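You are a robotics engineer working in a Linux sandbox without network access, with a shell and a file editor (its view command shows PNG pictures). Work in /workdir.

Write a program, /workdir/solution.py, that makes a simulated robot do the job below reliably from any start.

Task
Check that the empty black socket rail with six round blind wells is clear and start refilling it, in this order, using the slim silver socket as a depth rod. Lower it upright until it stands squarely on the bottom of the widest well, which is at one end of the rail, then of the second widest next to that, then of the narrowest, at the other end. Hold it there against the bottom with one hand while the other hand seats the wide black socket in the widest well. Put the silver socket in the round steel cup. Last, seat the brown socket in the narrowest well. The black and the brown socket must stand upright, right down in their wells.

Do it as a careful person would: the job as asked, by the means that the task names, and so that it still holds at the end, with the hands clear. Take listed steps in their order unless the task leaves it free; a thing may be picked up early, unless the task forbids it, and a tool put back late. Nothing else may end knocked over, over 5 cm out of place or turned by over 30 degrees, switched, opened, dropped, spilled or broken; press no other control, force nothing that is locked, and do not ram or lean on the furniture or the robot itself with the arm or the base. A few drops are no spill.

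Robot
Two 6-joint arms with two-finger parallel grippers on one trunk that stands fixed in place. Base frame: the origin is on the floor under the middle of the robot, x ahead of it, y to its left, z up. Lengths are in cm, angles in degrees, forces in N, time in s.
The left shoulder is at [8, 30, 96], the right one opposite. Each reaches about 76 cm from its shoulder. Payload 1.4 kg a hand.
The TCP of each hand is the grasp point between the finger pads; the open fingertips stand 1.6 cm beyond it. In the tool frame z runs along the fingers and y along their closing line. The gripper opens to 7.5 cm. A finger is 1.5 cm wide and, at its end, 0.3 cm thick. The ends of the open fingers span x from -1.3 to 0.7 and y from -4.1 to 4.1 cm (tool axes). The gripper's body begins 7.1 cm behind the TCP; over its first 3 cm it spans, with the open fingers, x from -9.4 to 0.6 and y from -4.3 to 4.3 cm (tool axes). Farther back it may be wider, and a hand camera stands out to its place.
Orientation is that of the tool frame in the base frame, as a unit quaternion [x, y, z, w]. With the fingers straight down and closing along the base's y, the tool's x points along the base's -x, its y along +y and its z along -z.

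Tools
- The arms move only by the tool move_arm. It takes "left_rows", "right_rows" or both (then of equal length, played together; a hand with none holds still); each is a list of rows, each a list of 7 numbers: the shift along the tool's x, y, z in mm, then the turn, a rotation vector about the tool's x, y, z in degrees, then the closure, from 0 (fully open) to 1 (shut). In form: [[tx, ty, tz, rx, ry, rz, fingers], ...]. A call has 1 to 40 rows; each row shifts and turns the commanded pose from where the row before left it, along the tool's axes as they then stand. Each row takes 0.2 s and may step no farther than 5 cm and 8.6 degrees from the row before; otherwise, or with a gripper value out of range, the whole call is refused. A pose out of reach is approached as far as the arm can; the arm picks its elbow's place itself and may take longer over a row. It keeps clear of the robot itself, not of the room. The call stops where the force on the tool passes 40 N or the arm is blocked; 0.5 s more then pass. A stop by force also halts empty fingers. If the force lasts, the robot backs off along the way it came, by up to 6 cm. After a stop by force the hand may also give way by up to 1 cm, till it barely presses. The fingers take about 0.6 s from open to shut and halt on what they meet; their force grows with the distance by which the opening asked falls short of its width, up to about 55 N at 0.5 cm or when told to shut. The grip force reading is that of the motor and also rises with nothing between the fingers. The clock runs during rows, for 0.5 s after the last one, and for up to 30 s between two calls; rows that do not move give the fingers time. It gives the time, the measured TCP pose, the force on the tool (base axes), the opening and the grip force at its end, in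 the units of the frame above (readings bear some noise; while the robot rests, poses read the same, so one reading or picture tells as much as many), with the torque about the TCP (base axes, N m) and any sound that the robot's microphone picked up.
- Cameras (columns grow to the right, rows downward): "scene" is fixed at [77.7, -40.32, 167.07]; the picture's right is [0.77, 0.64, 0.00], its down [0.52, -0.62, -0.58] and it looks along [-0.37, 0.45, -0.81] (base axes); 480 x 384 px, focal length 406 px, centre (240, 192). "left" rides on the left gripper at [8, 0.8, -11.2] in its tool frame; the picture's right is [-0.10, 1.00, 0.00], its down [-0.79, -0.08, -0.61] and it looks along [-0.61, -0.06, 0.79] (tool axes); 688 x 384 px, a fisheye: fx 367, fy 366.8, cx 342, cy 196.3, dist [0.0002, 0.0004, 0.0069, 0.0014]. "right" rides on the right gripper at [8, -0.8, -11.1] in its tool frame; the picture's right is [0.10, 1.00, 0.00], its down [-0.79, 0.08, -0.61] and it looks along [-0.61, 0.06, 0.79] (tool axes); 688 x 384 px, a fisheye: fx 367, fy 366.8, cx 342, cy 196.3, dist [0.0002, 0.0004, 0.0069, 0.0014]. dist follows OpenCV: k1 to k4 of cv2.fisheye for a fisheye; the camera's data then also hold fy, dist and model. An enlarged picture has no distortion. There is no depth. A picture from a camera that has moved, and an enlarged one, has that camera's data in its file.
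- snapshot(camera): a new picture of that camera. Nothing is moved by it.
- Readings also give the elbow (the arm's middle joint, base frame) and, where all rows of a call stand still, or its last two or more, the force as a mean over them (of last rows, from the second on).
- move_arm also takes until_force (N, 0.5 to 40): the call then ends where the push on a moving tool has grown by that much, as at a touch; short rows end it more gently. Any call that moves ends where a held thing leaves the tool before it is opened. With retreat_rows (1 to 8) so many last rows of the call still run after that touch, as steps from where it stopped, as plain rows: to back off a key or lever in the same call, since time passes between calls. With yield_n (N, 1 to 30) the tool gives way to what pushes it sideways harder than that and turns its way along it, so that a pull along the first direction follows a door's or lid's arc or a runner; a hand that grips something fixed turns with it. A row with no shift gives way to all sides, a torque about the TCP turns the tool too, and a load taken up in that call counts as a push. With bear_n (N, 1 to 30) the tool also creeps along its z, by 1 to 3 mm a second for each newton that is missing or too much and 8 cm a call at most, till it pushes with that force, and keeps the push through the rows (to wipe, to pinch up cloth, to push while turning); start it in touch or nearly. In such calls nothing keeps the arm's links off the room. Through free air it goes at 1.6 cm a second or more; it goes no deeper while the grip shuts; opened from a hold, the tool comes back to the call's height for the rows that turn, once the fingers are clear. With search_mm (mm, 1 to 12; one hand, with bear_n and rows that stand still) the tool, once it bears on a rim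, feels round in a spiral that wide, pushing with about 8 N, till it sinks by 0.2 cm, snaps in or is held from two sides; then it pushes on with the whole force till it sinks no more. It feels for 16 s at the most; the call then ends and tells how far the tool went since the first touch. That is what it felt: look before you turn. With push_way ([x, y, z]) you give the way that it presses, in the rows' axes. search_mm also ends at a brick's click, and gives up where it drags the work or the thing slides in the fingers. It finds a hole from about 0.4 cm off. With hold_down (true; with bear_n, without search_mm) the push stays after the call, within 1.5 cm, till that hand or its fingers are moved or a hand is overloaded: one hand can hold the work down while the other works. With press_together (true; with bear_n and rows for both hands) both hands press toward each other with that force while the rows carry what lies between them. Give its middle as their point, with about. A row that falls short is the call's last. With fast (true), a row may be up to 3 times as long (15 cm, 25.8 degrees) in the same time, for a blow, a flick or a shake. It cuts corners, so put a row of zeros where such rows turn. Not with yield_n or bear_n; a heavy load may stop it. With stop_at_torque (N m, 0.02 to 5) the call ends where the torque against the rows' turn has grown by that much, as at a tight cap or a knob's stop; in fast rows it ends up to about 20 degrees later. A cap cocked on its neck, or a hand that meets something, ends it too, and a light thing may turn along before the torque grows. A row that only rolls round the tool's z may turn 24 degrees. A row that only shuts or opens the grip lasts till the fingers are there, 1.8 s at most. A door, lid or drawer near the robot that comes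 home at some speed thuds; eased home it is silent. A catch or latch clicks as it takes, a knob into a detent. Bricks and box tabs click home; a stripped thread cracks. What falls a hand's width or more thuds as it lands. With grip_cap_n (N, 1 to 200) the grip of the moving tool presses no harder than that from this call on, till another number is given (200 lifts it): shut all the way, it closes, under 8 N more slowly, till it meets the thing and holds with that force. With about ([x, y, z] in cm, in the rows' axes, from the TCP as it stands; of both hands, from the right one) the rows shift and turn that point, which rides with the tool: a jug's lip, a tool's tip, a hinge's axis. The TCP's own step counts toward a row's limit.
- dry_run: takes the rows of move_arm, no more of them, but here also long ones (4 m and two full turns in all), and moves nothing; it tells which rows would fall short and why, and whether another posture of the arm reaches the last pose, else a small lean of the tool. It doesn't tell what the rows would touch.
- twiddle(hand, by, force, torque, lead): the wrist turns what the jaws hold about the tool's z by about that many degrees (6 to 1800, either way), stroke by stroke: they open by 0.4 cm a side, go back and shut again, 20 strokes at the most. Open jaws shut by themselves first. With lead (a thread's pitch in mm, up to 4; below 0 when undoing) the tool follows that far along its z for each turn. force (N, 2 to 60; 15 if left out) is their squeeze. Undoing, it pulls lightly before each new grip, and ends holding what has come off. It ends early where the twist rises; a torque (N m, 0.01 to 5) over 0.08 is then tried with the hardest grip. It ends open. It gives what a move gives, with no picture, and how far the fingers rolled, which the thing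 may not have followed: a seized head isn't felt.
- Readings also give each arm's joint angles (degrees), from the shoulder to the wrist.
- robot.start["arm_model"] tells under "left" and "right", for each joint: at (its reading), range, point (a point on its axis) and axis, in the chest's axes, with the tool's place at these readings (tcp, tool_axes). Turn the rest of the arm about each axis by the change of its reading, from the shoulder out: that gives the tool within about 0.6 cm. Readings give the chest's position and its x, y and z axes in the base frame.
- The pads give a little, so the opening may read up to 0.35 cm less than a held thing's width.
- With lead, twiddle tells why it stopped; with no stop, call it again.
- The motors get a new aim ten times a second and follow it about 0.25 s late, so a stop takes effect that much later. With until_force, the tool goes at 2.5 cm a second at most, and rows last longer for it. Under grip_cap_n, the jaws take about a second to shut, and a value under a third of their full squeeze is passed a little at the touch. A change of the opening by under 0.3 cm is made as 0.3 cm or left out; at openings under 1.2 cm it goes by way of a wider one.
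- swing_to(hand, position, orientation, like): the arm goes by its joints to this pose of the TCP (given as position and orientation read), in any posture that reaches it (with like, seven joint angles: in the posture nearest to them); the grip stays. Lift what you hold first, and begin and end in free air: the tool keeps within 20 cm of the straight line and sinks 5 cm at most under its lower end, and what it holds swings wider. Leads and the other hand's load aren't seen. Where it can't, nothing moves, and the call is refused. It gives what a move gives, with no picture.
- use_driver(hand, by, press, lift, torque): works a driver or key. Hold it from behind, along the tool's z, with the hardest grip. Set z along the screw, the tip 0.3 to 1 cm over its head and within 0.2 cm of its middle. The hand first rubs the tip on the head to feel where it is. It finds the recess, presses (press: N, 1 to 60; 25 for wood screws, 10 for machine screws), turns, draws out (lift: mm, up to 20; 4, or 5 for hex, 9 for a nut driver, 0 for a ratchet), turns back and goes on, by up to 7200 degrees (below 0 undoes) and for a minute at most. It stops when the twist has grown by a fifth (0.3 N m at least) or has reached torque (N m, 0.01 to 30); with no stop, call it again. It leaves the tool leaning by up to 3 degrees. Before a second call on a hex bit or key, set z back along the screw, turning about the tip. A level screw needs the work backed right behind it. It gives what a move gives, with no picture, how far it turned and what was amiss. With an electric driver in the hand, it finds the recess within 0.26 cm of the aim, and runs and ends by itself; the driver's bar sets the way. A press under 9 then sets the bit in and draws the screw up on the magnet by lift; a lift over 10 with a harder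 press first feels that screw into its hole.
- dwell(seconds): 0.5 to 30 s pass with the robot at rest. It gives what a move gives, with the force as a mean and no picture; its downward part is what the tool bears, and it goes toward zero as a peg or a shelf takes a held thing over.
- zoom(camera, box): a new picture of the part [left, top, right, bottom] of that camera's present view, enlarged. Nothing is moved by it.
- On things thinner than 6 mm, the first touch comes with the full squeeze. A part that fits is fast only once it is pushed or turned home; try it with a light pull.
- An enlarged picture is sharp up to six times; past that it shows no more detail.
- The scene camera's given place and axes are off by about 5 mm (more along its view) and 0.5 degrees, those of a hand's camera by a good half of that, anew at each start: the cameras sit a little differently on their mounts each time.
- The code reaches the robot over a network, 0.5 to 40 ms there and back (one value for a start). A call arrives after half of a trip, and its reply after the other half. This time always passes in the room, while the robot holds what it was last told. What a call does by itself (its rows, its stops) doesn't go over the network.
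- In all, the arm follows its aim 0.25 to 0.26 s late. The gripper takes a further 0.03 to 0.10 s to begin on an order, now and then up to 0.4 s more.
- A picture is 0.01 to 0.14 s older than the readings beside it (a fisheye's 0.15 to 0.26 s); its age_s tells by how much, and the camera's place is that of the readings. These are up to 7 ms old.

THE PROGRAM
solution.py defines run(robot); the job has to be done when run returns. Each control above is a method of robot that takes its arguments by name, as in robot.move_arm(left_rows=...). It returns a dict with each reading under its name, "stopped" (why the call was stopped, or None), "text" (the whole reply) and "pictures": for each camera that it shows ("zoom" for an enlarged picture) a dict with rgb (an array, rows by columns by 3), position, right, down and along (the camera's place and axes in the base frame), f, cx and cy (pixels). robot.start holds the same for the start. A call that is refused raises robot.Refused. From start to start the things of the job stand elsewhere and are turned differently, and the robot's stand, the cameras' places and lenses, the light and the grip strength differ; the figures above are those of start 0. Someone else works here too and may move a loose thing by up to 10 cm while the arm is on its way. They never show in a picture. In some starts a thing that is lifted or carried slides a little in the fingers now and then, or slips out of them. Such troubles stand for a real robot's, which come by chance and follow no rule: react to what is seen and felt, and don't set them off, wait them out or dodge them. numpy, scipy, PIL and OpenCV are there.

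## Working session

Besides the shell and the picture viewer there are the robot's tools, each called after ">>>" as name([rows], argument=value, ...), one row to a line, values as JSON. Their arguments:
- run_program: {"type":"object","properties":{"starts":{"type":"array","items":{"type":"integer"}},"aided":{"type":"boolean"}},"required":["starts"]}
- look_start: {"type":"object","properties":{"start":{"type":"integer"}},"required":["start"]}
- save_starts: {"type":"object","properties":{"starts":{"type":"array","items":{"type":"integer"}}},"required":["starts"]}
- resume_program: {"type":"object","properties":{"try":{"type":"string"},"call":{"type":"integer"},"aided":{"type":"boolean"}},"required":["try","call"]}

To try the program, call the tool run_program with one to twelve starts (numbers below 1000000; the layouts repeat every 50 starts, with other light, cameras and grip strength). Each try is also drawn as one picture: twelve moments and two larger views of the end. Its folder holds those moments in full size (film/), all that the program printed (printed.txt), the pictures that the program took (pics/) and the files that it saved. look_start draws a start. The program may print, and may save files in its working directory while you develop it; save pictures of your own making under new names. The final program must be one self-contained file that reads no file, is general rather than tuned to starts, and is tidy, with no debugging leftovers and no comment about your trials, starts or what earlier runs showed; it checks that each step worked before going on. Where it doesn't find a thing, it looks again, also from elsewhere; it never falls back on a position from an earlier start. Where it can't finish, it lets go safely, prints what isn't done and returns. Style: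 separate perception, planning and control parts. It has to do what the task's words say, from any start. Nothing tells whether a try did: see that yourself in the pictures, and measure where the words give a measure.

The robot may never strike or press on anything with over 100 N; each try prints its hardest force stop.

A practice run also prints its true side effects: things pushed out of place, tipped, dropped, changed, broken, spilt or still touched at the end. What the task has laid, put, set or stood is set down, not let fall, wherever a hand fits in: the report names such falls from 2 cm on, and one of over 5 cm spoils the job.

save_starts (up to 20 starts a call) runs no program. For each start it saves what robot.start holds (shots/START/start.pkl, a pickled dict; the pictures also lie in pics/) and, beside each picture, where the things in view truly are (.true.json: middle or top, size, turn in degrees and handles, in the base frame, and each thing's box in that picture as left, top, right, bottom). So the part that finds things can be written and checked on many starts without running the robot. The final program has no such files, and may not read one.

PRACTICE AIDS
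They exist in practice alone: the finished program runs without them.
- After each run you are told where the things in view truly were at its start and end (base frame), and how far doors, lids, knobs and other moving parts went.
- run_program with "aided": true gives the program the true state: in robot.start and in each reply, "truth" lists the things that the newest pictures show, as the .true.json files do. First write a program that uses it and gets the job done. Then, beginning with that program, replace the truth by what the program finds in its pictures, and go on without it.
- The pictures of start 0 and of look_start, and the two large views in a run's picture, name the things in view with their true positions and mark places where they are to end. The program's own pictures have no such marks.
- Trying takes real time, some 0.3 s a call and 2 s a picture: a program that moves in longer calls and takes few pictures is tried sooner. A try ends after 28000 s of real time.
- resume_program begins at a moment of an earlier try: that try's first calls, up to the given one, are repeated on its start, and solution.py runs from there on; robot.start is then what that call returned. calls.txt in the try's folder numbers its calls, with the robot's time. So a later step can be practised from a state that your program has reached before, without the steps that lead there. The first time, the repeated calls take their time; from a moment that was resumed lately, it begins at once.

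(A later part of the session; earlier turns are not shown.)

```bash
cd /workdir; cat src/50_plan.py
```

```text
# ======================================================================
# Planning
# ======================================================================

PINCH = np.array([0.1, 0.0, 1.2])       # where a socket's axis crosses the pads (tool frame)
FINGERTIP = np.array([0.6, 0.0, 1.6])   # the lowest corner of a tilted hand
PLAY = 2.4                              # how much wider than a socket the fingers open
ABOVE_ALL = 8.0                         # height over the bench that clears all things of the job
LANE = 24.0                             # beyond this |y| tall things may stand in a wrist's way

Berth = namedtuple("Berth", "foot lean drop cost")   # a place to bring a socket to


class World:
    """Where the things stand. A socket in a hand has no place."""

    def __init__(self):
        self.places = {}
        self.seated = {}                  # socket: its well
        self.clutter = np.empty((0, 3))   # tops of unknown things
        self.front = np.inf               # the least x at which there is known to be bench

    def put(self, shape, pose):
        self.places[shape] = pose
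        for socket, well in list(self.seated.items()):
            self.seat(socket, well)

    def seat(self, socket, well):
        self.seated[socket] = well
        self.places[socket] = Pose(self.bottom(well))

    def take(self, socket):
        self.seated.pop(socket, None)
        return self.places.pop(socket)

    def bottom(self, well):
        return self.places[RAIL] @ RAIL.bottom(well)

    def in_cup(self, shape):
        return (shape in self.places and shape is not CUP
                and self.places[shape].gap(self.places[CUP])[0] < CUP.RADIUS - 1)

    def hidden_below(self, shape):
        """The height up to which the walls of a well, or of the cup, may hide a thing."""
        if shape in self.seated:
            return BENCH + RAIL.RIM
        return BENCH + CUP.RIM - 0.5 if self.in_cup(shape) else -np.inf

    def wells_round(self, socket):
        """The wells close to a socket's place that are wide enough for it, nearest first."""
        if socket not in self.places:
            return []
        gaps = {well: np.linalg.norm(self.bottom(well) - self.places[socket].p)
                for well, (_, radius) in enumerate(RAIL.WELLS) if radius > socket.radius}
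        return sorted((well for well in gaps if gaps[well] < 2.8), key=gaps.get)

    def tops(self, without):
        return np.vstack([np.empty((0, 3))] + [pose @ shape.tops for shape, pose in self.places.items()
                                               if shape not in without])


class Reach:
    """How far an arm reaches, worked out from the places of its joints."""

    def __init__(self, start, side):
        model = start["arm_model"][side]
        chest = Pose(start["chest position"], np.transpose(start["chest axes"]))
        base, shoulder, _, elbow, knuckle, _, roll = np.array(model["point"])
        tool = Pose(model["tcp"], np.transpose(model["tool_axes"]))
        wrist = roll + tool.axis * ((model["point"][5] - roll) @ tool.axis)
        self.base = chest @ (base * LEVEL + shoulder * UP)
        self.offset = np.linalg.norm((shoulder - base) * LEVEL)
        self.upper, self.fore, self.link = np.linalg.norm(
            [elbow - shoulder, knuckle - elbow, wrist - knuckle], axis=1)
        self.wrist = tool.inverse() @ wrist
        self.most_bend = (degrees_between(knuckle - elbow, tool.axis)
                          + model["range"][4][1] - model["at"][4])
        self.most_roll = model["range"][6][1]

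    def outward(self, point):
        return unit((point - self.base) * LEVEL)

    def bearing(self, point):
        return heading_of(point - self.base)

    def slack(self, pose):
        """About how many cm are to spare at this pose: in the arm's length, the wrist's bend and its roll."""
        wrist = pose @ self.wrist
        plane = np.array([self.outward(wrist), UP])
        along = unit(plane @ pose.axis)
        out, up = plane @ (wrist - self.base) - self.link * along - (self.offset, 0)
        span = np.hypot(out, up)
        cosine = (self.fore ** 2 + span ** 2 - self.upper ** 2) / (2 * self.fore * span)
        bend = np.arctan2(up, out) - np.arccos(np.clip(cosine, -1, 1)) - np.arctan2(*along[::-1])
        roll = 90 - heading_of(np.cross(UP, plane[0]) @ pose.R)
        return (self.upper + self.fore - span, (self.most_bend - 5 - np.degrees(bend)) / 4,
                (self.most_roll - 5 - abs((roll + 180) % 360 - 180)) / 4)

    def pull_in(self, pose, spare):
        """The shift towards the shoulder that leaves the arm `spare` cm of its length."""
        return -max(0, spare - self.slack(pose)[0]) * self.outward(pose.p)


def tool_axes(heading, tilt):
    """Fingers tilted from straight down towards `heading`, closing along a level line."""
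    return yaw(heading) @ turn([0, -np.radians(tilt), 0]) @ np.diag([-1.0, 1.0, -1.0])


def pinching(point, R):
    """The tool pose with axes `R` that has `point` between its pads, or as nearly as the bench allows."""
    pose = Pose(point - R @ PINCH, R)
    lowest = (pose @ [FINGERTIP, FINGERTIP - (1.6, 0, 0)])[:, 2].min()
    return pose.shifted(max(0, BENCH + 0.05 - lowest) * UP)


def standoff(pose, height):
    """The pose raised by `height`; beyond the first few cm it also draws back."""
    return pose.shifted(height * UP + 0.6 * max(0, height - 3.5) * unit(pose.R[:, 0] * LEVEL))


# Balls (x, y, z and radius, in the tool frame) that fill out a hand
CAMERA_BALLS = grid((5, 8.4), (-0.8, 0.8), (-11.8,), (1.9,))
BODY_BALLS = np.vstack([grid((-2.4, -6.5), (-2, 2), (-9.8,), (3.2,)),
                        grid((-8.4,), (-3, 0, 3), (-8.1,), (1.2,)),
                        grid((-4.4,), (0,), (-15, -21, -27), (5,)), CAMERA_BALLS])


def hand_balls(width):
    z = np.linspace(1.0, -6.0, 11)
    radius = np.interp(z, (-6, 1), (2.4, 0.6))
    fingers = [np.c_[0.6 - radius, side * (width / 2 + 0.25 * radius), z, radius] for side in (-1, 1)]
    slanted_edges = [np.c_[0.7 * z - 1.3, 0 * z + side * width / 2, z, 0 * z + 0.5] for side in (-1, 0, 1)]
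    return np.vstack(fingers + slanted_edges + [BODY_BALLS])


def clearance(pose, balls, tops):
    """Least gap between the balls and upright columns that end at `tops`."""
    gaps = (pose @ balls[:, :3])[:, None] - tops
    gaps[..., 2] = np.maximum(gaps[..., 2], 0)
    return np.min(np.linalg.norm(gaps, axis=2) - balls[:, 3:], initial=np.inf)


def cheapest(options):
    return min(options, key=lambda option: option[0])


class Planner:
    """Chooses poses for one hand that it can reach and that keep it clear of things."""

    SLANTS = (0, -12, 12, -25, 25, -40, 40)      # headings tried, from straight outward

    def __init__(self, reach, world, error, other_hand):
        self.reach, self.world = reach, world
        self.to_reading = error.inverse()
        centres, radii = other_hand @ BODY_BALLS[:, :3], BODY_BALLS[:, 3]
        self.busy = np.vstack([centre + circle(radius, radius, 6) for centre, radius in zip(centres, radii)])

    def obstacles(self, without):
        return np.vstack([self.world.tops(without), self.busy])

    def cost(self, pose, width, tops):
        slack = min(self.reach.slack(pose.shifted(3 * UP) @ self.to_reading))
        if slack < 0.2:
            return np.inf
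        lowest = np.min((pose @ BODY_BALLS[:, :3])[:, 2] - BODY_BALLS[:, 3])
        gap = min(clearance(pose, hand_balls(width), tops), lowest - BENCH - 0.5)
        if gap < 0:
            return np.inf
        unsure = clearance(pose, CAMERA_BALLS, self.world.clutter)
        astray = abs((pose @ self.reach.wrist)[1]) - max(LANE, abs(pose.p[1]) + 2)
        return (0.3 * max(0, 3.2 - slack) ** 2 + 1.5 * max(0, 1.3 - gap) ** 2
                + 0.4 * np.clip(1 - unsure, 0, 2) ** 2 + 0.5 * max(0, astray) ** 2)

    def holding(self, grip, berth, slant):
        """The tool pose that holds a socket, gripped at `grip`, in a berth."""
        R = tool_axes(self.reach.bearing(berth.foot) + slant, 30)
        lean = np.radians(berth.lean)
        axis = np.cos(lean) * UP - np.sin(lean) * self.reach.outward(berth.foot)
        R = turn_onto(R @ grip.axis, axis) @ R
        return Pose(berth.foot - R @ grip.p, R)

    def delivery(self, socket, grip, berths):
        """Cost, berth and slant of the best way to bring a gripped socket to one of `berths`."""
        tops = self.obstacles(without=(socket, RAIL))
        best = (np.inf, None, 0)
        for berth, slant in product(berths, self.SLANTS):
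            cost = berth.cost + 0.01 * abs(slant)
            if cost < best[0]:
                cost += self.cost(self.holding(grip, berth, slant), 2 * socket.radius + 1, tops)
                best = cheapest([best, (cost, berth, slant)])
        return best

    def toll(self, socket, grip, errands):
        """Cost of bringing a gripped socket to one berth of each list in `errands`."""
        return sum(self.delivery(socket, grip, berths)[0] for berths in errands)

    def grasp(self, socket, place, errands):
        """Cost and tool pose of the best grasp of a socket by its top that also serves `errands`."""
        tops = self.obstacles(without=(socket,))
        sides = [(0.01 * abs(slant), yaw(self.reach.bearing(place.p) + slant)) for slant in self.SLANTS]
        if place.lying:
            sides = [(0, yaw(heading_of(place.axis)) @ ON_ITS_SIDE)]
            tops = np.vstack([tops, self.world.clutter])      # the hand's body comes low
        best = (np.inf, None)
        for shallow, tilt in product((0, 0.5, 1), range(15, 64, 3)):
            R = tool_axes(0, tilt)
            point = place @ ((socket.height - socket.bite + shallow + (R @ (PINCH - FINGERTIP))[2]) * UP)
            options = [(cost, pinching(point, side @ R)) for cost, side in sides]
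            cost, pose = cheapest((cost + self.cost(pose, 2 * socket.radius + PLAY, tops), pose)
                                  for cost, pose in options)
            cost += 0.03 * abs(tilt - 24) + 8 * shallow ** 3
            if cost < best[0]:
                best = cheapest([best, (cost + self.toll(socket, pose.inverse() @ place, errands), pose)])
        return best

    def shunt(self, socket, place):
        """Tool poses that take a lying socket and lay it where it can be stood up, or nearer to that.

        The wrist can stand it up only if it lies close by and across the arm.
        """
        tops, middle = self.obstacles(without=(socket,)), place @ (socket.height / 2 * UP)
        close_by, moves = self.reach.base + 44 * self.reach.outward(middle * (1, 0.4, 1)), []
        for berth in self.on_bench(socket, close_by)[:16]:
            for across in (-105, -90, -55, 55, 90, 105):
                swing = self.reach.bearing(berth.foot) + across - heading_of(place.axis)
                move = Pose().turned(yaw(swing), middle).shifted((berth.foot - middle) * LEVEL)
                moves.append((berth.cost + min(15, self.grasp(socket, move @ place, [])[0]), move))
        options = [(np.inf, None)]
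        for angle, tilt in product(range(0, 360, 90), range(0, 60, 10)):
            pick = pinching(middle, tool_axes(heading_of(place.axis) + angle, tilt))
            width = socket.span(pick.inverse() @ place) + PLAY
            first = self.cost(pick, width, tops)
            options += [(first + cost + self.cost(move @ pick, width, tops), (pick, move @ pick))
                        for cost, move in moves if first < np.inf and move.gap(Pose())[1] < 130]
        return cheapest(options)[1]

    def headway(self, socket, grip, pose, sag=0.0):
        """The height over the bench at which a socket's foot can be carried past this pose."""
        balls = np.vstack([np.r_[grip @ (socket.radius * UP), socket.radius], hand_balls(2 * socket.radius)])
        centres, foot, tops = pose @ balls[:, :3], pose @ grip.p, self.world.tops(without=(socket,))
        near = np.linalg.norm((centres[:, None] - tops) * LEVEL, axis=2) < balls[:, 3:] + 1.8
        known = (tops[:, 2] - (centres[:, 2:] - balls[:, 3:] - foot[2]))[near]
        unknown = self.world.clutter[np.linalg.norm((self.world.clutter - foot) * LEVEL, axis=1) < 1.2, 2]
        return min(ABOVE_ALL, np.max(np.r_[known + sag, unknown] - BENCH, initial=0.9) + 2.1)

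    def ramp(self, socket, grip, start, goal):
        """The least heights of the foot at the two ends of a straight way from `start` to `goal`.

        The hand may sag on the way, unless the arm stretches.
        """
        shares = np.linspace(0, 1, 20)
        sag = 0.0 if (goal.p - start.p) @ self.reach.outward(start.p) > 2 else 0.8
        needs = np.array([self.headway(socket, grip, start.towards(goal, share), sag) for share in shares])
        last = max(needs[10:].max(), (goal @ grip.p)[2] - BENCH)
        return np.max((needs - shares * last)[:10] / (1 - shares[:10])), last

    def lookout(self, spot, slant):
        """A pose from which the camera has the bench round `spot` in view, if there is room for it."""
        heading = self.reach.bearing(spot) + slant
        pose = Pose(spot * LEVEL + yaw(heading) @ (-10, 0, BENCH + 15), tool_axes(heading, 22))
        pose = pose.shifted(self.reach.pull_in(pose, 4))
        return pose if self.cost(pose, FINGERS.OPEN, self.busy) < 2 else None

    def in_well(self, well, lean=0):
        return [Berth(self.world.bottom(well), lean, 0, 0)]

    def on_bench(self, socket, near, leans=(0,)):
        """Free spots on the bench round `near`."""
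        def gap(spot, tops):
            return np.linalg.norm((tops - spot) * LEVEL, axis=1).min(initial=99)

        tops, steps, berths = self.world.tops(without=(socket,)), np.arange(-9, 10, 3), []
        for spot in near * LEVEL + grid(steps, steps, (BENCH,)):
            inland = spot[0] - self.world.front
            if inland > 0 and gap(spot, tops) > socket.radius + 1.5:
                cost = (0.1 * np.linalg.norm((spot - near) * LEVEL) + 0.2 * max(0, 3 - inland)
                        + 0.3 * max(0, 6 - gap(spot, tops)) + max(0, 3 - gap(spot, self.world.clutter)))
                berths += [Berth(spot, lean, 0, cost + 0.1 * abs(lean)) for lean in leans]
        return sorted(berths, key=lambda berth: berth.cost)

    def in_cup(self):
        """Upright on the cup's floor if that can be reached, else nearer, leaning or higher."""
        middle = self.world.places[CUP].p + CUP.FLOOR * UP
        berths = [Berth(middle - near * self.reach.outward(middle) + drop * UP, lean, drop,
                        0.15 * near + 0.06 * lean + (drop > 0) + drop ** 2)
                  for near, lean, drop in product((0, 1, 2, 2.8), (0, 10, 20, 30), (0, 0.7, 1.4, 2.2, 3))]
        return sorted(berths, key=lambda berth: berth.cost)
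```

```bash
cd /workdir; cat src/60_arm.py; cat src/80_job.py
```

```text
# ======================================================================
# Control: moving an arm
# ======================================================================

class Arm:
    """Steers one arm by its readings, corrected by what its camera has seen."""

    STEP = 0.35        # by how much the command sinks at a time when feeling for a touch
    SPLAY, NOD = 0.55, 1.2        # cm outward and degrees upward that a hand gives, per cm pressed
    UNSEEN = spread(1.3, 3.0)     # how far the readings may be off

    def __init__(self, robot, side):
        self.robot, self.side = robot, side
        self.reach = Reach(robot.start, side)
        self.other = None                # the other arm
        self.read(robot.start)
        self.axes = self.reading.R       # the commanded orientation, along which rows count
        self.closure = 0.0
        self.tip = PINCH                 # the point that is steered (tool frame)
        self.load = np.zeros(6)          # shift and turn of the command since the hand touched
        self.error, self.cov = Pose(), self.UNSEEN

    def read(self, reply):
        self.reading = Pose(reply[self.side + "_position"],
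                            Rotation.from_quat(reply[self.side + "_orientation"]).as_matrix())
        self.width = reply[self.side + "_grip_width"]

    @property
    def pose(self):
        return self.reading @ self.error

    def may_be_at(self, pose):
        distance, angle = self.reading.gap(pose)
        return distance < 6 and angle < 14

    def correct(self, pose, cov):
        self.error, self.cov = self.reading.inverse() @ pose, cov

    def mistrust(self):
        self.error, self.cov = Pose().towards(self.error, 0.6), self.UNSEEN

    def play(self, rows):
        before = self.reading
        reply = self.robot.move_arm(**{self.side + "_rows": rows})
        self.read(reply)
        distance, angle = before.gap(self.reading)
        self.cov = self.cov + spread(min(1.2, 0.04 + 0.04 * distance + 0.02 * angle),
                                     min(2.5, 0.15 + 0.07 * distance + 0.05 * angle))
        if Pose(R=self.axes).gap(Pose(R=self.reading.R))[1] > 8:
            self.axes = self.reading.R
        if reply["stopped"]:
            for arm in (self, self.other):       # both are now commanded to where they are read
                arm.read(reply)
                arm.axes, arm.load = arm.reading.R, np.zeros(6)
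            raise Mishap(f"the {self.side} arm stopped: {reply['stopped']}")

    def push(self, shift, swing=np.zeros(3)):
        """Shift the command's tip, and turn the command about it."""
        start = Pose(R=self.axes)
        end = start.turned(turn(swing), start @ self.tip).shifted(shift)
        distance, angle = start.gap(end)
        stride = 1.2 if self.closure == 1 else 2.0      # gently with something in hand
        count = int(min(38, max(distance, angle / 2) / stride + 1))
        poses = [start.towards(end, np.sin(a) ** 2) for a in np.linspace(0, np.pi / 2, count + 1)]
        steps = [a.inverse() @ b for a, b in zip(poses, poses[1:])] + [Pose()] * 2
        self.axes = end.R
        self.play([np.r_[10 * step.p, np.degrees(turn_vector(step.R)), self.closure].tolist()
                   for step in steps])

    def miss(self, goal):
        """Shift of the tip and turn that are still wanting to reach `goal`."""
        aim = goal @ self.error.inverse()
        return aim @ self.tip - self.reading @ self.tip, turn_vector(aim.R @ self.reading.R.T)

    def settle(self, goal, across=0.4, height=0.5, degrees=2.5, tries=5):
        """Go to `goal` and keep correcting until the hand is that near; tells whether it is."""
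        self.ease()
        goal = goal.shifted(self.reach.pull_in(goal @ self.error.inverse(), 0))
        for attempt in range(tries + 1):
            shift, swing = self.miss(goal)
            distance, askew = np.linalg.norm(shift), np.degrees(np.linalg.norm(swing)) > degrees
            if np.hypot(*shift[:2]) < across and abs(shift[2]) < height and not askew:
                return True
            if attempt > 2 and distance > 2:
                raise Mishap(f"the {self.side} hand can't get where it should")
            if attempt < tries:
                far = distance > 1.2
                rise = 1 if far else 0.7 if abs(shift[2]) > height / 2 else 0
                self.push(shift * (LEVEL * (1 if far else 0.85) + UP * rise),
                          swing * (1 if far or askew else 0.3))
        return False

    def sink(self, goal, press, touch=0.0, lowest=-1.5):
        """Go down the plumb line of `goal` until the hand bears on something or is `lowest` above it.

        It bears once the command has gone `press` cm on without it; that must be more while
        the hand is well above the height `touch` at which it should. Returns its height over `goal`.
        """
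        outward = self.reach.outward(goal.p)
        brace = np.r_[-self.SPLAY * outward, np.radians(self.NOD) * np.cross(UP, outward)]
        shift, swing = self.miss(goal)
        while -shift[2] > lowest and -self.load[2] < press + 1.3 * (-shift[2] > touch + 0.45):
            step = np.r_[0.8 * shift * LEVEL - self.STEP * UP, 0.5 * swing]
            if self.load[2] and -shift[2] < 1.0:
                step = step * (0.4, 0.4, 1, 0.6, 0.6, 0.6) + self.STEP * brace
            self.push(step[:3], step[3:])
            before, (shift, swing) = shift[2], self.miss(goal)
            step[2] += max(0, shift[2] - before)
            self.load = self.load + step if step[2] < -0.55 * self.STEP else np.zeros(6)
        return -shift[2]

    def ease(self):
        """Take the push off what the hand bears on."""
        load, self.load = self.load, np.zeros(6)
        if load.any():
            self.push(-load[:3], -load[3:])

    def rise(self, height):
        self.settle(self.pose.shifted(height * UP))

    def open(self, width):
        self.closure = float(np.clip(1 - width / FINGERS.OPEN, 0, 1))
        self.play([[0, 0, 0, 0, 0, 0, self.closure]] * 4)

    def wait(self, seconds):
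        self.read(self.robot.dwell(seconds=seconds))


# ======================================================================
# The job
# ======================================================================

class Job:
    """The steps of the job, each tried again after a mishap and a new look round."""

    TRIES = 6

    def __init__(self, robot):
        self.robot, self.world = robot, World()
        left, right = self.hands = [Hand(robot, side, self.world) for side in ("left", "right")]
        left.arm.other, right.arm.other = right.arm, left.arm
        self.filler, self.holder = left, right
        self.first_scene = None
        self.loose = [RAIL, CUP, BLACK, BROWN, SILVER]      # things that have to be kept track of
        self.to_do = [("find the things", self.prepare),
                      ("sound the widest well", lambda: self.sound(WIDEST)),
                      ("sound the second widest well", lambda: self.sound(SECOND)),
                      ("sound the narrowest well", self.sound_narrowest),
                      ("seat the black socket while the silver one is held down", self.seat_black),
                      ("put the silver socket in the cup", self.put_away),
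                      ("seat the brown socket", self.seat_brown)]

    # ----- looking round -----

    def lookouts(self, hand, shape):
        """Pictures by a hand's camera: of where a thing was last, then of the hand's side of the bench."""
        side = hand.arm.reach.base[1]
        spots = [((x, share * side, BENCH), 0) for x, share in ((46, 0.5), (62, 0.5), (52, 0), (66, -0.2))]
        if shape in self.world.places:
            spots = [(self.world.places[shape].p, slant) for slant in (0, 30, -30)] + spots
        for spot, slant in spots:
            view = hand.survey(np.array(spot), slant, shape)
            if view:
                yield view, HAND_DOUBT, [shape]

    def viewpoints(self, hands, missing, scene):
        """Ever new pictures for as long as things are `missing`, and what to look for in each."""
        yield scene, SCENE_DOUBT, self.loose
        for hand in hands:
            if hand.held:
                hand.set_aside()
            for shape in list(missing):
                for lookout in self.lookouts(hand, shape):
                    yield lookout
                    if shape not in missing:
                        break
            hand.park()
        for swing in (0, 50):
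            for hand in hands:
                hand.park(swing)
            yield scene_view(self.robot), SCENE_DOUBT, self.loose

    def look_round(self, hands, needed, scene, handled=None):
        """Find the loose things anew, first in the picture `scene`, until those `needed` are seen."""
        settled = [hand.held for hand in self.hands] + list(self.world.seated)
        missing = [shape for shape in self.loose if shape in needed and shape not in settled]
        for view, doubt, shapes in self.viewpoints(hands, missing, scene):
            for shape in shapes:
                earlier = self.first_scene if shape is handled and doubt is SCENE_DOUBT else None
                place = None if shape in settled else find(view, shape, doubt, earlier)
                if place:
                    self.world.put(shape, place)
                    missing[:] = [other for other in missing if other is not shape]
                if place or shape is RAIL and shape in self.world.places:     # lest it be taken for a socket
                    view.block(self.world.places[shape] @ shape.corners, None if shape is CUP else 0)
            if not missing:
                return
        raise Mishap("not to be seen: " + ", ".join(shape.name for shape in missing), *missing)

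    def recover(self, hand, socket, lost):
        """After a mishap: get clear, see where things are, and stand `socket` up if it has fallen."""
        hand.back_off()
        if socket in self.loose and RAIL not in lost:
            hand.look_in_rail(socket)
        for _ in range(5):
            needed = [shape for shape in lost + [socket] if not self.world.in_cup(shape)]
            self.look_round([hand], needed, scene_view(self.robot), socket)
            if self.world.in_cup(socket) or not self.world.places.get(socket, Pose()).lying:
                return
            hand.park()
            hand.stand_up(socket)
            hand.park()
        raise Mishap(f"the {socket.name} can't be stood up")

    def attempt(self, hand, socket, action):
        """Carry out `action`, in which `hand` works with `socket`; after a mishap, look and try again."""
        lost = None
        for left in reversed(range(self.TRIES)):
            try:
                if lost is not None:
                    self.recover(hand, socket, lost)
                return action()
            except Mishap as mishap:
                print(f"Mishap: {mishap}.")
                lost = mishap.lost
                if not left:
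                    raise

    # ----- steps -----

    def prepare(self):
        for hand in self.hands:
            self.attempt(hand, None, hand.get_ready)
        scene = self.first_scene = scene_view(self.robot)
        self.look_round(self.hands, self.loose, scene)
        for shape, place in self.world.places.items():
            scene.block(place @ shape.corners, 0)
        self.world.clutter = clutter(scene)
        self.world.front = min(place.p[0] for place in self.world.places.values())
        if self.world.bottom(WIDEST)[1] < self.world.bottom(NARROWEST)[1]:
            self.holder, self.filler = self.hands
        self.attempt(self.holder, None, self.holder.park)

    def sound(self, well):
        hand = self.filler

        def action():
            hand.fetch(SILVER, [hand.planner.in_well(WIDEST), hand.planner.in_well(SECOND)])
            hand.sound(well)
        self.attempt(hand, SILVER, action)

    def holder_errands(self):
        return [self.holder.planner.in_well(NARROWEST), self.holder.planner.in_cup()]

    def hand_over(self):
        """Stand the silver socket where the other hand can take it."""
        def cost(foot):
            return min(20, self.holder.planner.grasp(SILVER, Pose(foot), self.holder_errands())[0])

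        hand = self.filler
        if hand.held or cost(self.world.places[SILVER].p) == 20:
            hand.fetch(SILVER, [])
            berths = hand.planner.on_bench(SILVER, hand.source * (1, 0.5, 1))[:6]
            hand.stand([berth._replace(cost=berth.cost + cost(berth.foot)) for berth in berths])
        hand.park()

    def hold(self):
        """See to it that the silver socket is held against the bottom of the narrowest well."""
        hand = self.holder
        if not hand.keeps_down(NARROWEST):
            hand.fetch(SILVER, self.holder_errands())
            hand.sound(NARROWEST)

    def sound_narrowest(self):
        self.attempt(self.filler, SILVER, self.hand_over)
        self.attempt(self.holder, SILVER, self.hold)

    def seat(self, hand, socket, well, beforehand=None):
        def action():
            if self.world.seated.get(socket) == well and hand.look_into(well, socket)[1]:
                return
            hand.fetch(socket, [hand.planner.in_well(well)])
            if beforehand:
                beforehand()
            hand.seat(well)
        self.attempt(hand, socket, action)
        self.loose.remove(socket)
        self.attempt(hand, None, hand.park)

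    def seat_black(self):
        self.seat(self.filler, BLACK, WIDEST, lambda: self.attempt(self.holder, SILVER, self.hold))

    def put_away(self):
        hand = self.holder

        def action():
            if not self.world.in_cup(SILVER):
                hand.fetch(SILVER, [hand.planner.in_cup()])
                hand.put_in_cup()
        self.attempt(hand, SILVER, action)
        self.loose.remove(SILVER)

    def seat_brown(self):
        self.seat(self.holder, BROWN, NARROWEST)

    def work(self):
        while self.to_do:
            self.to_do[0][1]()
            del self.to_do[0]


def run(robot):
    job = Job(robot)
    try:
        job.work()
    except (Mishap, robot.Refused, np.linalg.LinAlgError) as failure:
        for hand in job.hands:
            hand.give_up()
        print(f"Gave up ({failure}). Not done: " + "; ".join(name for name, _ in job.to_do) + ".")
```

```bash
cd /workdir; cat src/70_hand.py
```

```text
# ======================================================================
# Control: what one hand can do
# ======================================================================

class Hand:
    """An arm with its camera, and the socket that it holds."""

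    LEANS = (0, -5, -10)     # from which a socket that is let go on the bench still rights itself
    PRESS = 1.7              # how far the command goes on past the bottom of a well that is sounded

    def __init__(self, robot, side, world):
        self.side, self.world = side, world
        self.arm = Arm(robot, side)
        self.camera = HandCamera(robot, side, self.arm.reading)
        self.held = self.grip = None     # the socket, and a Belief of it in the tool frame
        self.source = self.toll = None   # where it stood, and the planned cost of carrying it

    @property
    def planner(self):
        return Planner(self.arm.reach, self.world, self.arm.error, self.arm.other.pose)

    # ----- looking -----

    def view(self, points, margin, subject):
        """A picture of `points`, with all that may hide `subject` marked."""
        tool = self.arm.pose
        view = self.camera.view(tool, points, margin)
        for part in FINGERS.parts(self.arm.width):
            view.block(tool @ part, 0)
        if self.held and self.held is not subject:
            view.block(tool @ self.grip.pose @ self.held.corners, 0)
        for shape, place in self.world.places.items():
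            if shape not in (subject, RAIL) and not (shape is CUP and self.world.in_cup(subject)):
                view.block(place @ shape.corners)
        return view

    def sight(self, shape, focus=None):
        """Correct the hand's pose by where a thing appears that stands at a known place."""
        place = self.world.places[shape]
        points = place @ shape.corners
        if focus is not None:
            points = place @ shape.tops
            points = points[np.linalg.norm(points - focus, axis=1) < 9]
            points = np.vstack([points, points - 2 * UP])
        radius = min(6.5, 0.6 + 3 * np.sqrt(np.trace(self.arm.cov[:3, :3]) / 3))
        belief = Belief(place, self.arm.cov + spread(0.1, 0.3), self.arm.pose.p)
        view, floor = self.view(points, radius, shape), self.world.hidden_below(shape)
        match = follow(view, shape, belief, radius, spread(0.8, 1), 0.1, floor)
        seen = match.pose
        if shape is not RAIL:       # a round thing doesn't tell how it is turned
            seen = Pose(seen.p, turn_onto(place.axis, seen.axis) @ place.R)
        pose = place @ seen.inverse() @ self.arm.pose
        if match.score < shape.convincing or not self.arm.may_be_at(pose):
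            raise Mishap(f"the {shape.name} is not where it was", shape)
        self.arm.correct(pose, match.cov)

    def survey(self, spot, slant, subject):
        """Go and take a picture of the bench round `spot`; None if the hand has no room there."""
        pose = self.planner.lookout(spot, slant)
        if pose is None:
            return None
        self.travel(pose)
        self.arm.open(FINGERS.OPEN)
        return self.view(spot + circle(11, 1), 3, subject)

    def gripping(self):
        return bool(self.held) and abs(self.arm.width - self.held.span(self.grip.pose) + 0.12) < 0.35

    def feel_grip(self):
        if not self.gripping():
            raise Mishap(f"the {self.held.name} is not in the {self.side} hand")

    def check_grip(self, floor=-np.inf):
        """See how the socket sits in the fingers now."""
        self.feel_grip()
        tool, frame = self.arm.pose, np.kron(np.eye(2), self.arm.pose.R)
        expected = tool @ self.grip.pose
        view = self.view(expected @ self.held.corners, 1.2, self.held)
        belief = Belief(expected, frame @ (self.grip.cov + spread(0.02, 0.3)) @ frame.T, tool @ PINCH)
        match = follow(view, self.held, belief, 0.3, spread((0.4, 0.05, 0.4), (1, 9, 1), tool.R), 0.04, floor)
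        if match.score > 0.75 * self.held.convincing:
            self.grip = Belief(tool.inverse() @ match.pose, frame.T @ match.cov @ frame, PINCH)
            self.arm.tip = self.grip.pose.p

    def down_in(self, well, within):
        """Whether a socket is held in a well, with its foot so near to the bottom."""
        off = self.arm.pose @ self.arm.tip - self.world.bottom(well)
        return bool(self.held) and np.hypot(*off[:2]) < 1.2 and abs(off[2]) < within

    def stands_in(self, well):
        """Look whether the held socket is upright on the bottom of a well."""
        self.arm.wait(1.5)
        self.check_grip(BENCH + RAIL.RIM)
        self.sight(RAIL, self.world.bottom(well))
        return self.down_in(well, 0.2) and (self.arm.pose @ self.grip.pose).lean < 3.5

    def look_into(self, well, socket):
        """Look for a socket in a well; tells whether it is there, and whether upright and right down."""
        seat = Pose(self.world.bottom(well))
        self.sight(RAIL, seat.p)
        view, play = self.view(seat @ socket.corners, 1.8, socket), RAIL.WELLS[well][1] - socket.radius
        down, askew = (
            locate(view, socket, Belief(pose, spread((play, play, 0.4), (lean, lean, 0.1)), pose.p),
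                   1.0, BENCH + RAIL.RIM) for pose, lean in ((seat, 3), (seat.shifted(1.2 * UP), 7)))
        match = askew if askew.score > down.score + 0.1 else down
        off, there = match.pose.p - seat.p, match.score > socket.convincing
        home = np.hypot(*off[:2]) < play + 0.3 and -0.4 < off[2] < 0.22 and match.pose.lean < 4
        return there, there and home

    def look_in_rail(self, socket):
        """If a socket has left the hand above the rail, see whether it stands in a well there."""
        self.world.seated.pop(socket, None)
        for well in self.world.wells_round(socket):
            if self.look_into(well, socket)[0]:
                return self.world.seat(socket, well)

    # ----- moving -----

    def withdraw(self, height=ABOVE_ALL):
        """Go up until the fingers, or the foot of what they hold, are so high over the bench."""
        start = self.arm.pose
        wanting = BENCH + height - (start @ self.arm.tip)[2]
        if wanting > 0.4:
            for rise in (min(wanting, 3.5), wanting):
                self.arm.settle(standoff(start, rise), across=0.6, height=0.5, degrees=4)

    def travel(self, goal):
        """Go to `goal`, or to above it if things ask for that; a socket is carried low."""
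        first = last = ABOVE_ALL
        if self.held:
            first, last = self.planner.ramp(self.held, self.grip.pose, self.arm.pose, goal)
        self.withdraw(first)
        wanting = BENCH + last - (goal @ self.arm.tip)[2]
        self.arm.settle(goal.shifted(max(0, wanting) * UP), across=1.0, height=1.0, degrees=5)

    def park(self, swing=0):
        """Fold the arm back, turned `swing` degrees away from the other one."""
        base = self.arm.reach.base
        heading = swing * np.sign(base[1])
        self.travel(Pose(base * LEVEL + yaw(heading) @ (23, 0, BENCH + 17), tool_axes(heading, 25)))

    def get_ready(self):
        """Come up from the pose at the start, park, and check the camera against the open fingers."""
        self.arm.settle(Pose(self.arm.pose.p * LEVEL + (BENCH + 11) * UP, tool_axes(0, 20)), 1.0, 1.0, 5)
        self.park()
        self.camera.check_mount()

    def back_off(self):
        """Come up clear of things after a mishap, with or without the socket."""
        self.arm.wait(1.0)
        if self.held and not self.gripping():
            self.release()
        height = self.planner.headway(self.held, self.grip.pose, self.arm.pose) if self.held else ABOVE_ALL
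        self.withdraw(height)
        self.arm.mistrust()

    def give_up(self):
        """Stand down what the hand holds, in a free spot or else where it is, and get clear."""
        with suppress(Mishap):
            self.back_off()
            if self.held:
                self.set_aside()
        with suppress(Mishap):
            if self.held:
                self.let_down()
            self.park()

    # ----- handling -----

    def pick(self, socket, plan):
        """Go to a socket by eye, close the fingers on it and lift it; `plan` gives the grasp."""
        place, grasp = self.world.places[socket], plan()
        if grasp is None:
            raise Mishap(f"the {self.side} hand has no way to take the {socket.name}")
        self.arm.cov = self.arm.cov + spread((1, 1, 0.3), 0.5)
        self.travel(standoff(grasp, 9))
        if not self.camera.checked:
            self.arm.open(FINGERS.OPEN)
            self.camera.check_mount()
        self.sight(socket)
        grasp = plan() or grasp
        self.arm.open(socket.span(grasp.inverse() @ place) + PLAY)
        for height in (5, 2.9):
            self.arm.settle(standoff(grasp, height), across=0.25)
            self.sight(socket)
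        for height in (0.8, 0, 0):
            self.arm.settle(standoff(grasp, height), across=0.12, height=0.25, degrees=1.5)
            self.sight(socket)
        if np.linalg.norm(self.arm.miss(grasp)[0]) > 0.6:
            raise Mishap(f"the {self.side} hand did not get round the {socket.name}")
        self.held, self.source, self.toll = socket, self.world.take(socket).p, 0.0
        self.grip = Belief(self.arm.pose.inverse() @ place, spread(0.15, 2.5), PINCH)
        self.arm.open(0)
        self.grip = self.grip._replace(pose=self.arm.pose.inverse() @ place)
        self.arm.tip = self.grip.pose.p
        self.feel_grip()
        self.arm.rise(2.2)
        self.check_grip()
        return grasp.inverse() @ place

    def take(self, socket, errands):
        """Take up a socket in a way that suits the berths in `errands`."""
        grip = self.pick(socket, lambda: self.planner.grasp(socket, self.world.places[socket], errands)[1])
        self.toll = self.planner.toll(socket, grip, errands)

    def fingertip(self):
        """Height of the fingertips over the foot of the held socket."""
        return (self.grip.pose.inverse() @ FINGERTIP)[2]

    def fetch(self, socket, errands):
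        """Get a socket in hand; stand it down and take it anew if it has slid too far."""
        for _ in range(3):
            if self.held:
                toll = self.planner.toll(socket, self.grip.pose, errands)
                if socket.height - self.fingertip() > 1.0 and toll < 1.3 * self.toll + 0.7:
                    return
                self.set_aside()
            self.take(socket, errands)

    def approach(self, berths, landmark, rim):
        """Bring the held socket over the best of `berths`, to just above height `rim`."""
        _, berth, slant = self.planner.delivery(self.held, self.grip.pose, berths)
        if berth is None:
            raise Mishap(f"the {self.side} hand can't bring the {self.held.name} to its place")

        def goal(height):
            """The tool pose with the socket's foot at this height over the bench."""
            pose = self.planner.holding(self.grip.pose, berth, slant)
            return standoff(pose, BENCH + height - berth.foot[2])

        def look():
            self.check_grip()
            if landmark:
                self.sight(landmark, berth.foot if landmark is RAIL else None)

        if landmark or np.hypot(*self.arm.miss(goal(0))[0][:2]) > 1.5:
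            self.arm.cov = self.arm.cov + spread((0.7, 0.7, 0.2), 0.5)
            self.travel(goal(rim + 2.2))
            look()
        self.arm.settle(goal(rim + 2.2), across=0.25)
        look()
        return berth, goal

    def lower_into(self, well, press, lean=0):
        """Lower the held socket into a well until it, or the fingers, bear on the rail."""
        socket = self.held
        berth, goal = self.approach(self.planner.in_well(well, lean), RAIL, RAIL.RIM)
        room = RAIL.WELLS[well][1] - socket.radius
        outward = self.arm.reach.outward(berth.foot)
        depth = RAIL.RIM - RAIL.FLOOR
        for nudge in (-0.15, -0.15, -0.3, 0, -0.2, 0.15):      # a hand splays outward as it presses
            for _ in range(3):
                above = goal(RAIL.RIM + 0.9).shifted(nudge * outward)
                self.arm.settle(above, across=max(0.07, 0.35 * room), height=0.45, degrees=1.3)
                self.check_grip()
                self.sight(RAIL, berth.foot)
                shift, swing = self.arm.miss(goal(RAIL.RIM + 0.9).shifted(nudge * outward))
                if np.hypot(*shift[:2]) < max(0.12, 0.5 * room) and np.degrees(np.linalg.norm(swing)) < 2:
                    break
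            if np.hypot(*shift[:2]) > room + 0.5:
                raise Mishap(f"the {self.side} hand can't bring the {socket.name} over the well")
            bottom = goal(RAIL.FLOOR).shifted(nudge * outward)
            if self.arm.sink(bottom, 1.0, depth, depth - 0.6) < depth - 0.6:
                touch = max(0, depth - self.fingertip())
                if self.arm.sink(bottom, press, touch) > touch + 0.45:
                    raise Mishap(f"the {socket.name} sticks in the well")
                return self.feel_grip()
            self.arm.rise(1.5)
        raise Mishap(f"the {socket.name} does not go into the well")

    def release(self):
        """Let go of the socket where it stands."""
        self.arm.ease()
        socket, self.held, self.arm.tip = self.held, None, PINCH
        self.world.put(socket, socket.resting(self.arm.pose @ self.grip.pose))
        self.arm.open(max(self.arm.width, socket.span(self.grip.pose)) + 1.2)

    def let_down(self):
        """Lower the socket, just as it is held, until it bears on something, and let go."""
        pose = self.arm.pose
        lowest = (pose @ self.grip.pose @ self.held.corners)[:, 2].min()
        self.arm.sink(pose.shifted((BENCH - lowest) * UP), 0.7, 0.8, -2.5)
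        self.release()

    def sound(self, well):
        """Stand the silver socket on the bottom of a well and stay there, pressing on it."""
        self.lower_into(well, self.PRESS, lean=-self.arm.NOD)     # the hand tips back as it presses
        if not self.stands_in(well):
            raise Mishap("the silver socket does not stand squarely on the bottom of the well")

    def keeps_down(self, well):
        """Whether the socket is still pressed onto a well's bottom; renews a push that a stop took off."""
        if not self.down_in(well, 0.8):
            return False
        if not self.arm.load.any():
            self.sight(RAIL, self.world.bottom(well))
            aim = self.world.bottom(well) - 0.15 * self.arm.reach.outward(self.arm.pose.p)
            self.arm.sink(self.arm.pose.shifted(aim - self.arm.pose @ self.arm.tip), self.PRESS)
        return self.stands_in(well)

    def seat(self, well):
        """Put the held socket down in a well."""
        socket = self.held
        self.lower_into(well, 0.5)
        self.release()
        self.world.seat(socket, well)
        self.arm.rise(3.5)
        if not self.look_into(well, socket)[1]:
            raise Mishap(f"the {socket.name} does not stand right down in its well")

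    def stand(self, berths):
        """Stand the held socket on the bench."""
        socket = self.held
        goal = self.approach(berths, None, 0)[1]
        if self.arm.sink(goal(0), 0.7, 0.3, -2.5) > 1.2:
            raise Mishap(f"something is in the way of the {socket.name}")
        self.feel_grip()
        self.release()
        self.arm.rise(3)
        self.sight(socket)

    def set_aside(self):
        """Stand the held socket in a free spot; if it isn't held for that, lay it down."""
        berths = self.planner.on_bench(self.held, self.source, self.LEANS)
        if self.planner.toll(self.held, self.grip.pose, [berths]) < np.inf:
            return self.stand(berths)
        self.let_down()
        raise Mishap(f"the {self.side} hand had to lay its socket down")

    def stand_up(self, socket):
        """Stand a fallen socket up, or else lay it so that this becomes possible."""
        place = self.world.places[socket]
        errands = [self.planner.on_bench(socket, place.p, self.LEANS)]
        if self.planner.grasp(socket, place, errands)[0] < 8:
            self.take(socket, errands)
            self.withdraw()
            return self.set_aside()
        poses = self.planner.shunt(socket, place)
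        self.pick(socket, lambda: poses and poses[0])
        self.travel(poses[1])
        self.let_down()

    def put_in_cup(self):
        socket = self.held
        berth, goal = self.approach(self.planner.in_cup(), CUP, CUP.RIM)
        self.arm.settle(goal(CUP.RIM + 0.5), across=0.2)
        self.sight(CUP)
        self.arm.settle(goal(berth.foot[2] - BENCH + 1.5), across=0.2)
        self.arm.sink(goal(berth.foot[2] - BENCH), 0.7, 0.2, 0.1 if berth.drop else -1.5)
        self.feel_grip()
        off = self.arm.pose @ self.arm.tip - berth.foot
        if np.hypot(*off[:2]) > 1.2 or off[2] > 1.2:
            raise Mishap(f"the {socket.name} does not get down into the cup")
        self.release()
        self.withdraw(ABOVE_ALL + 2.5)
        self.sight(CUP if berth.lean or berth.drop else socket)      # it may have tipped out of sight
```

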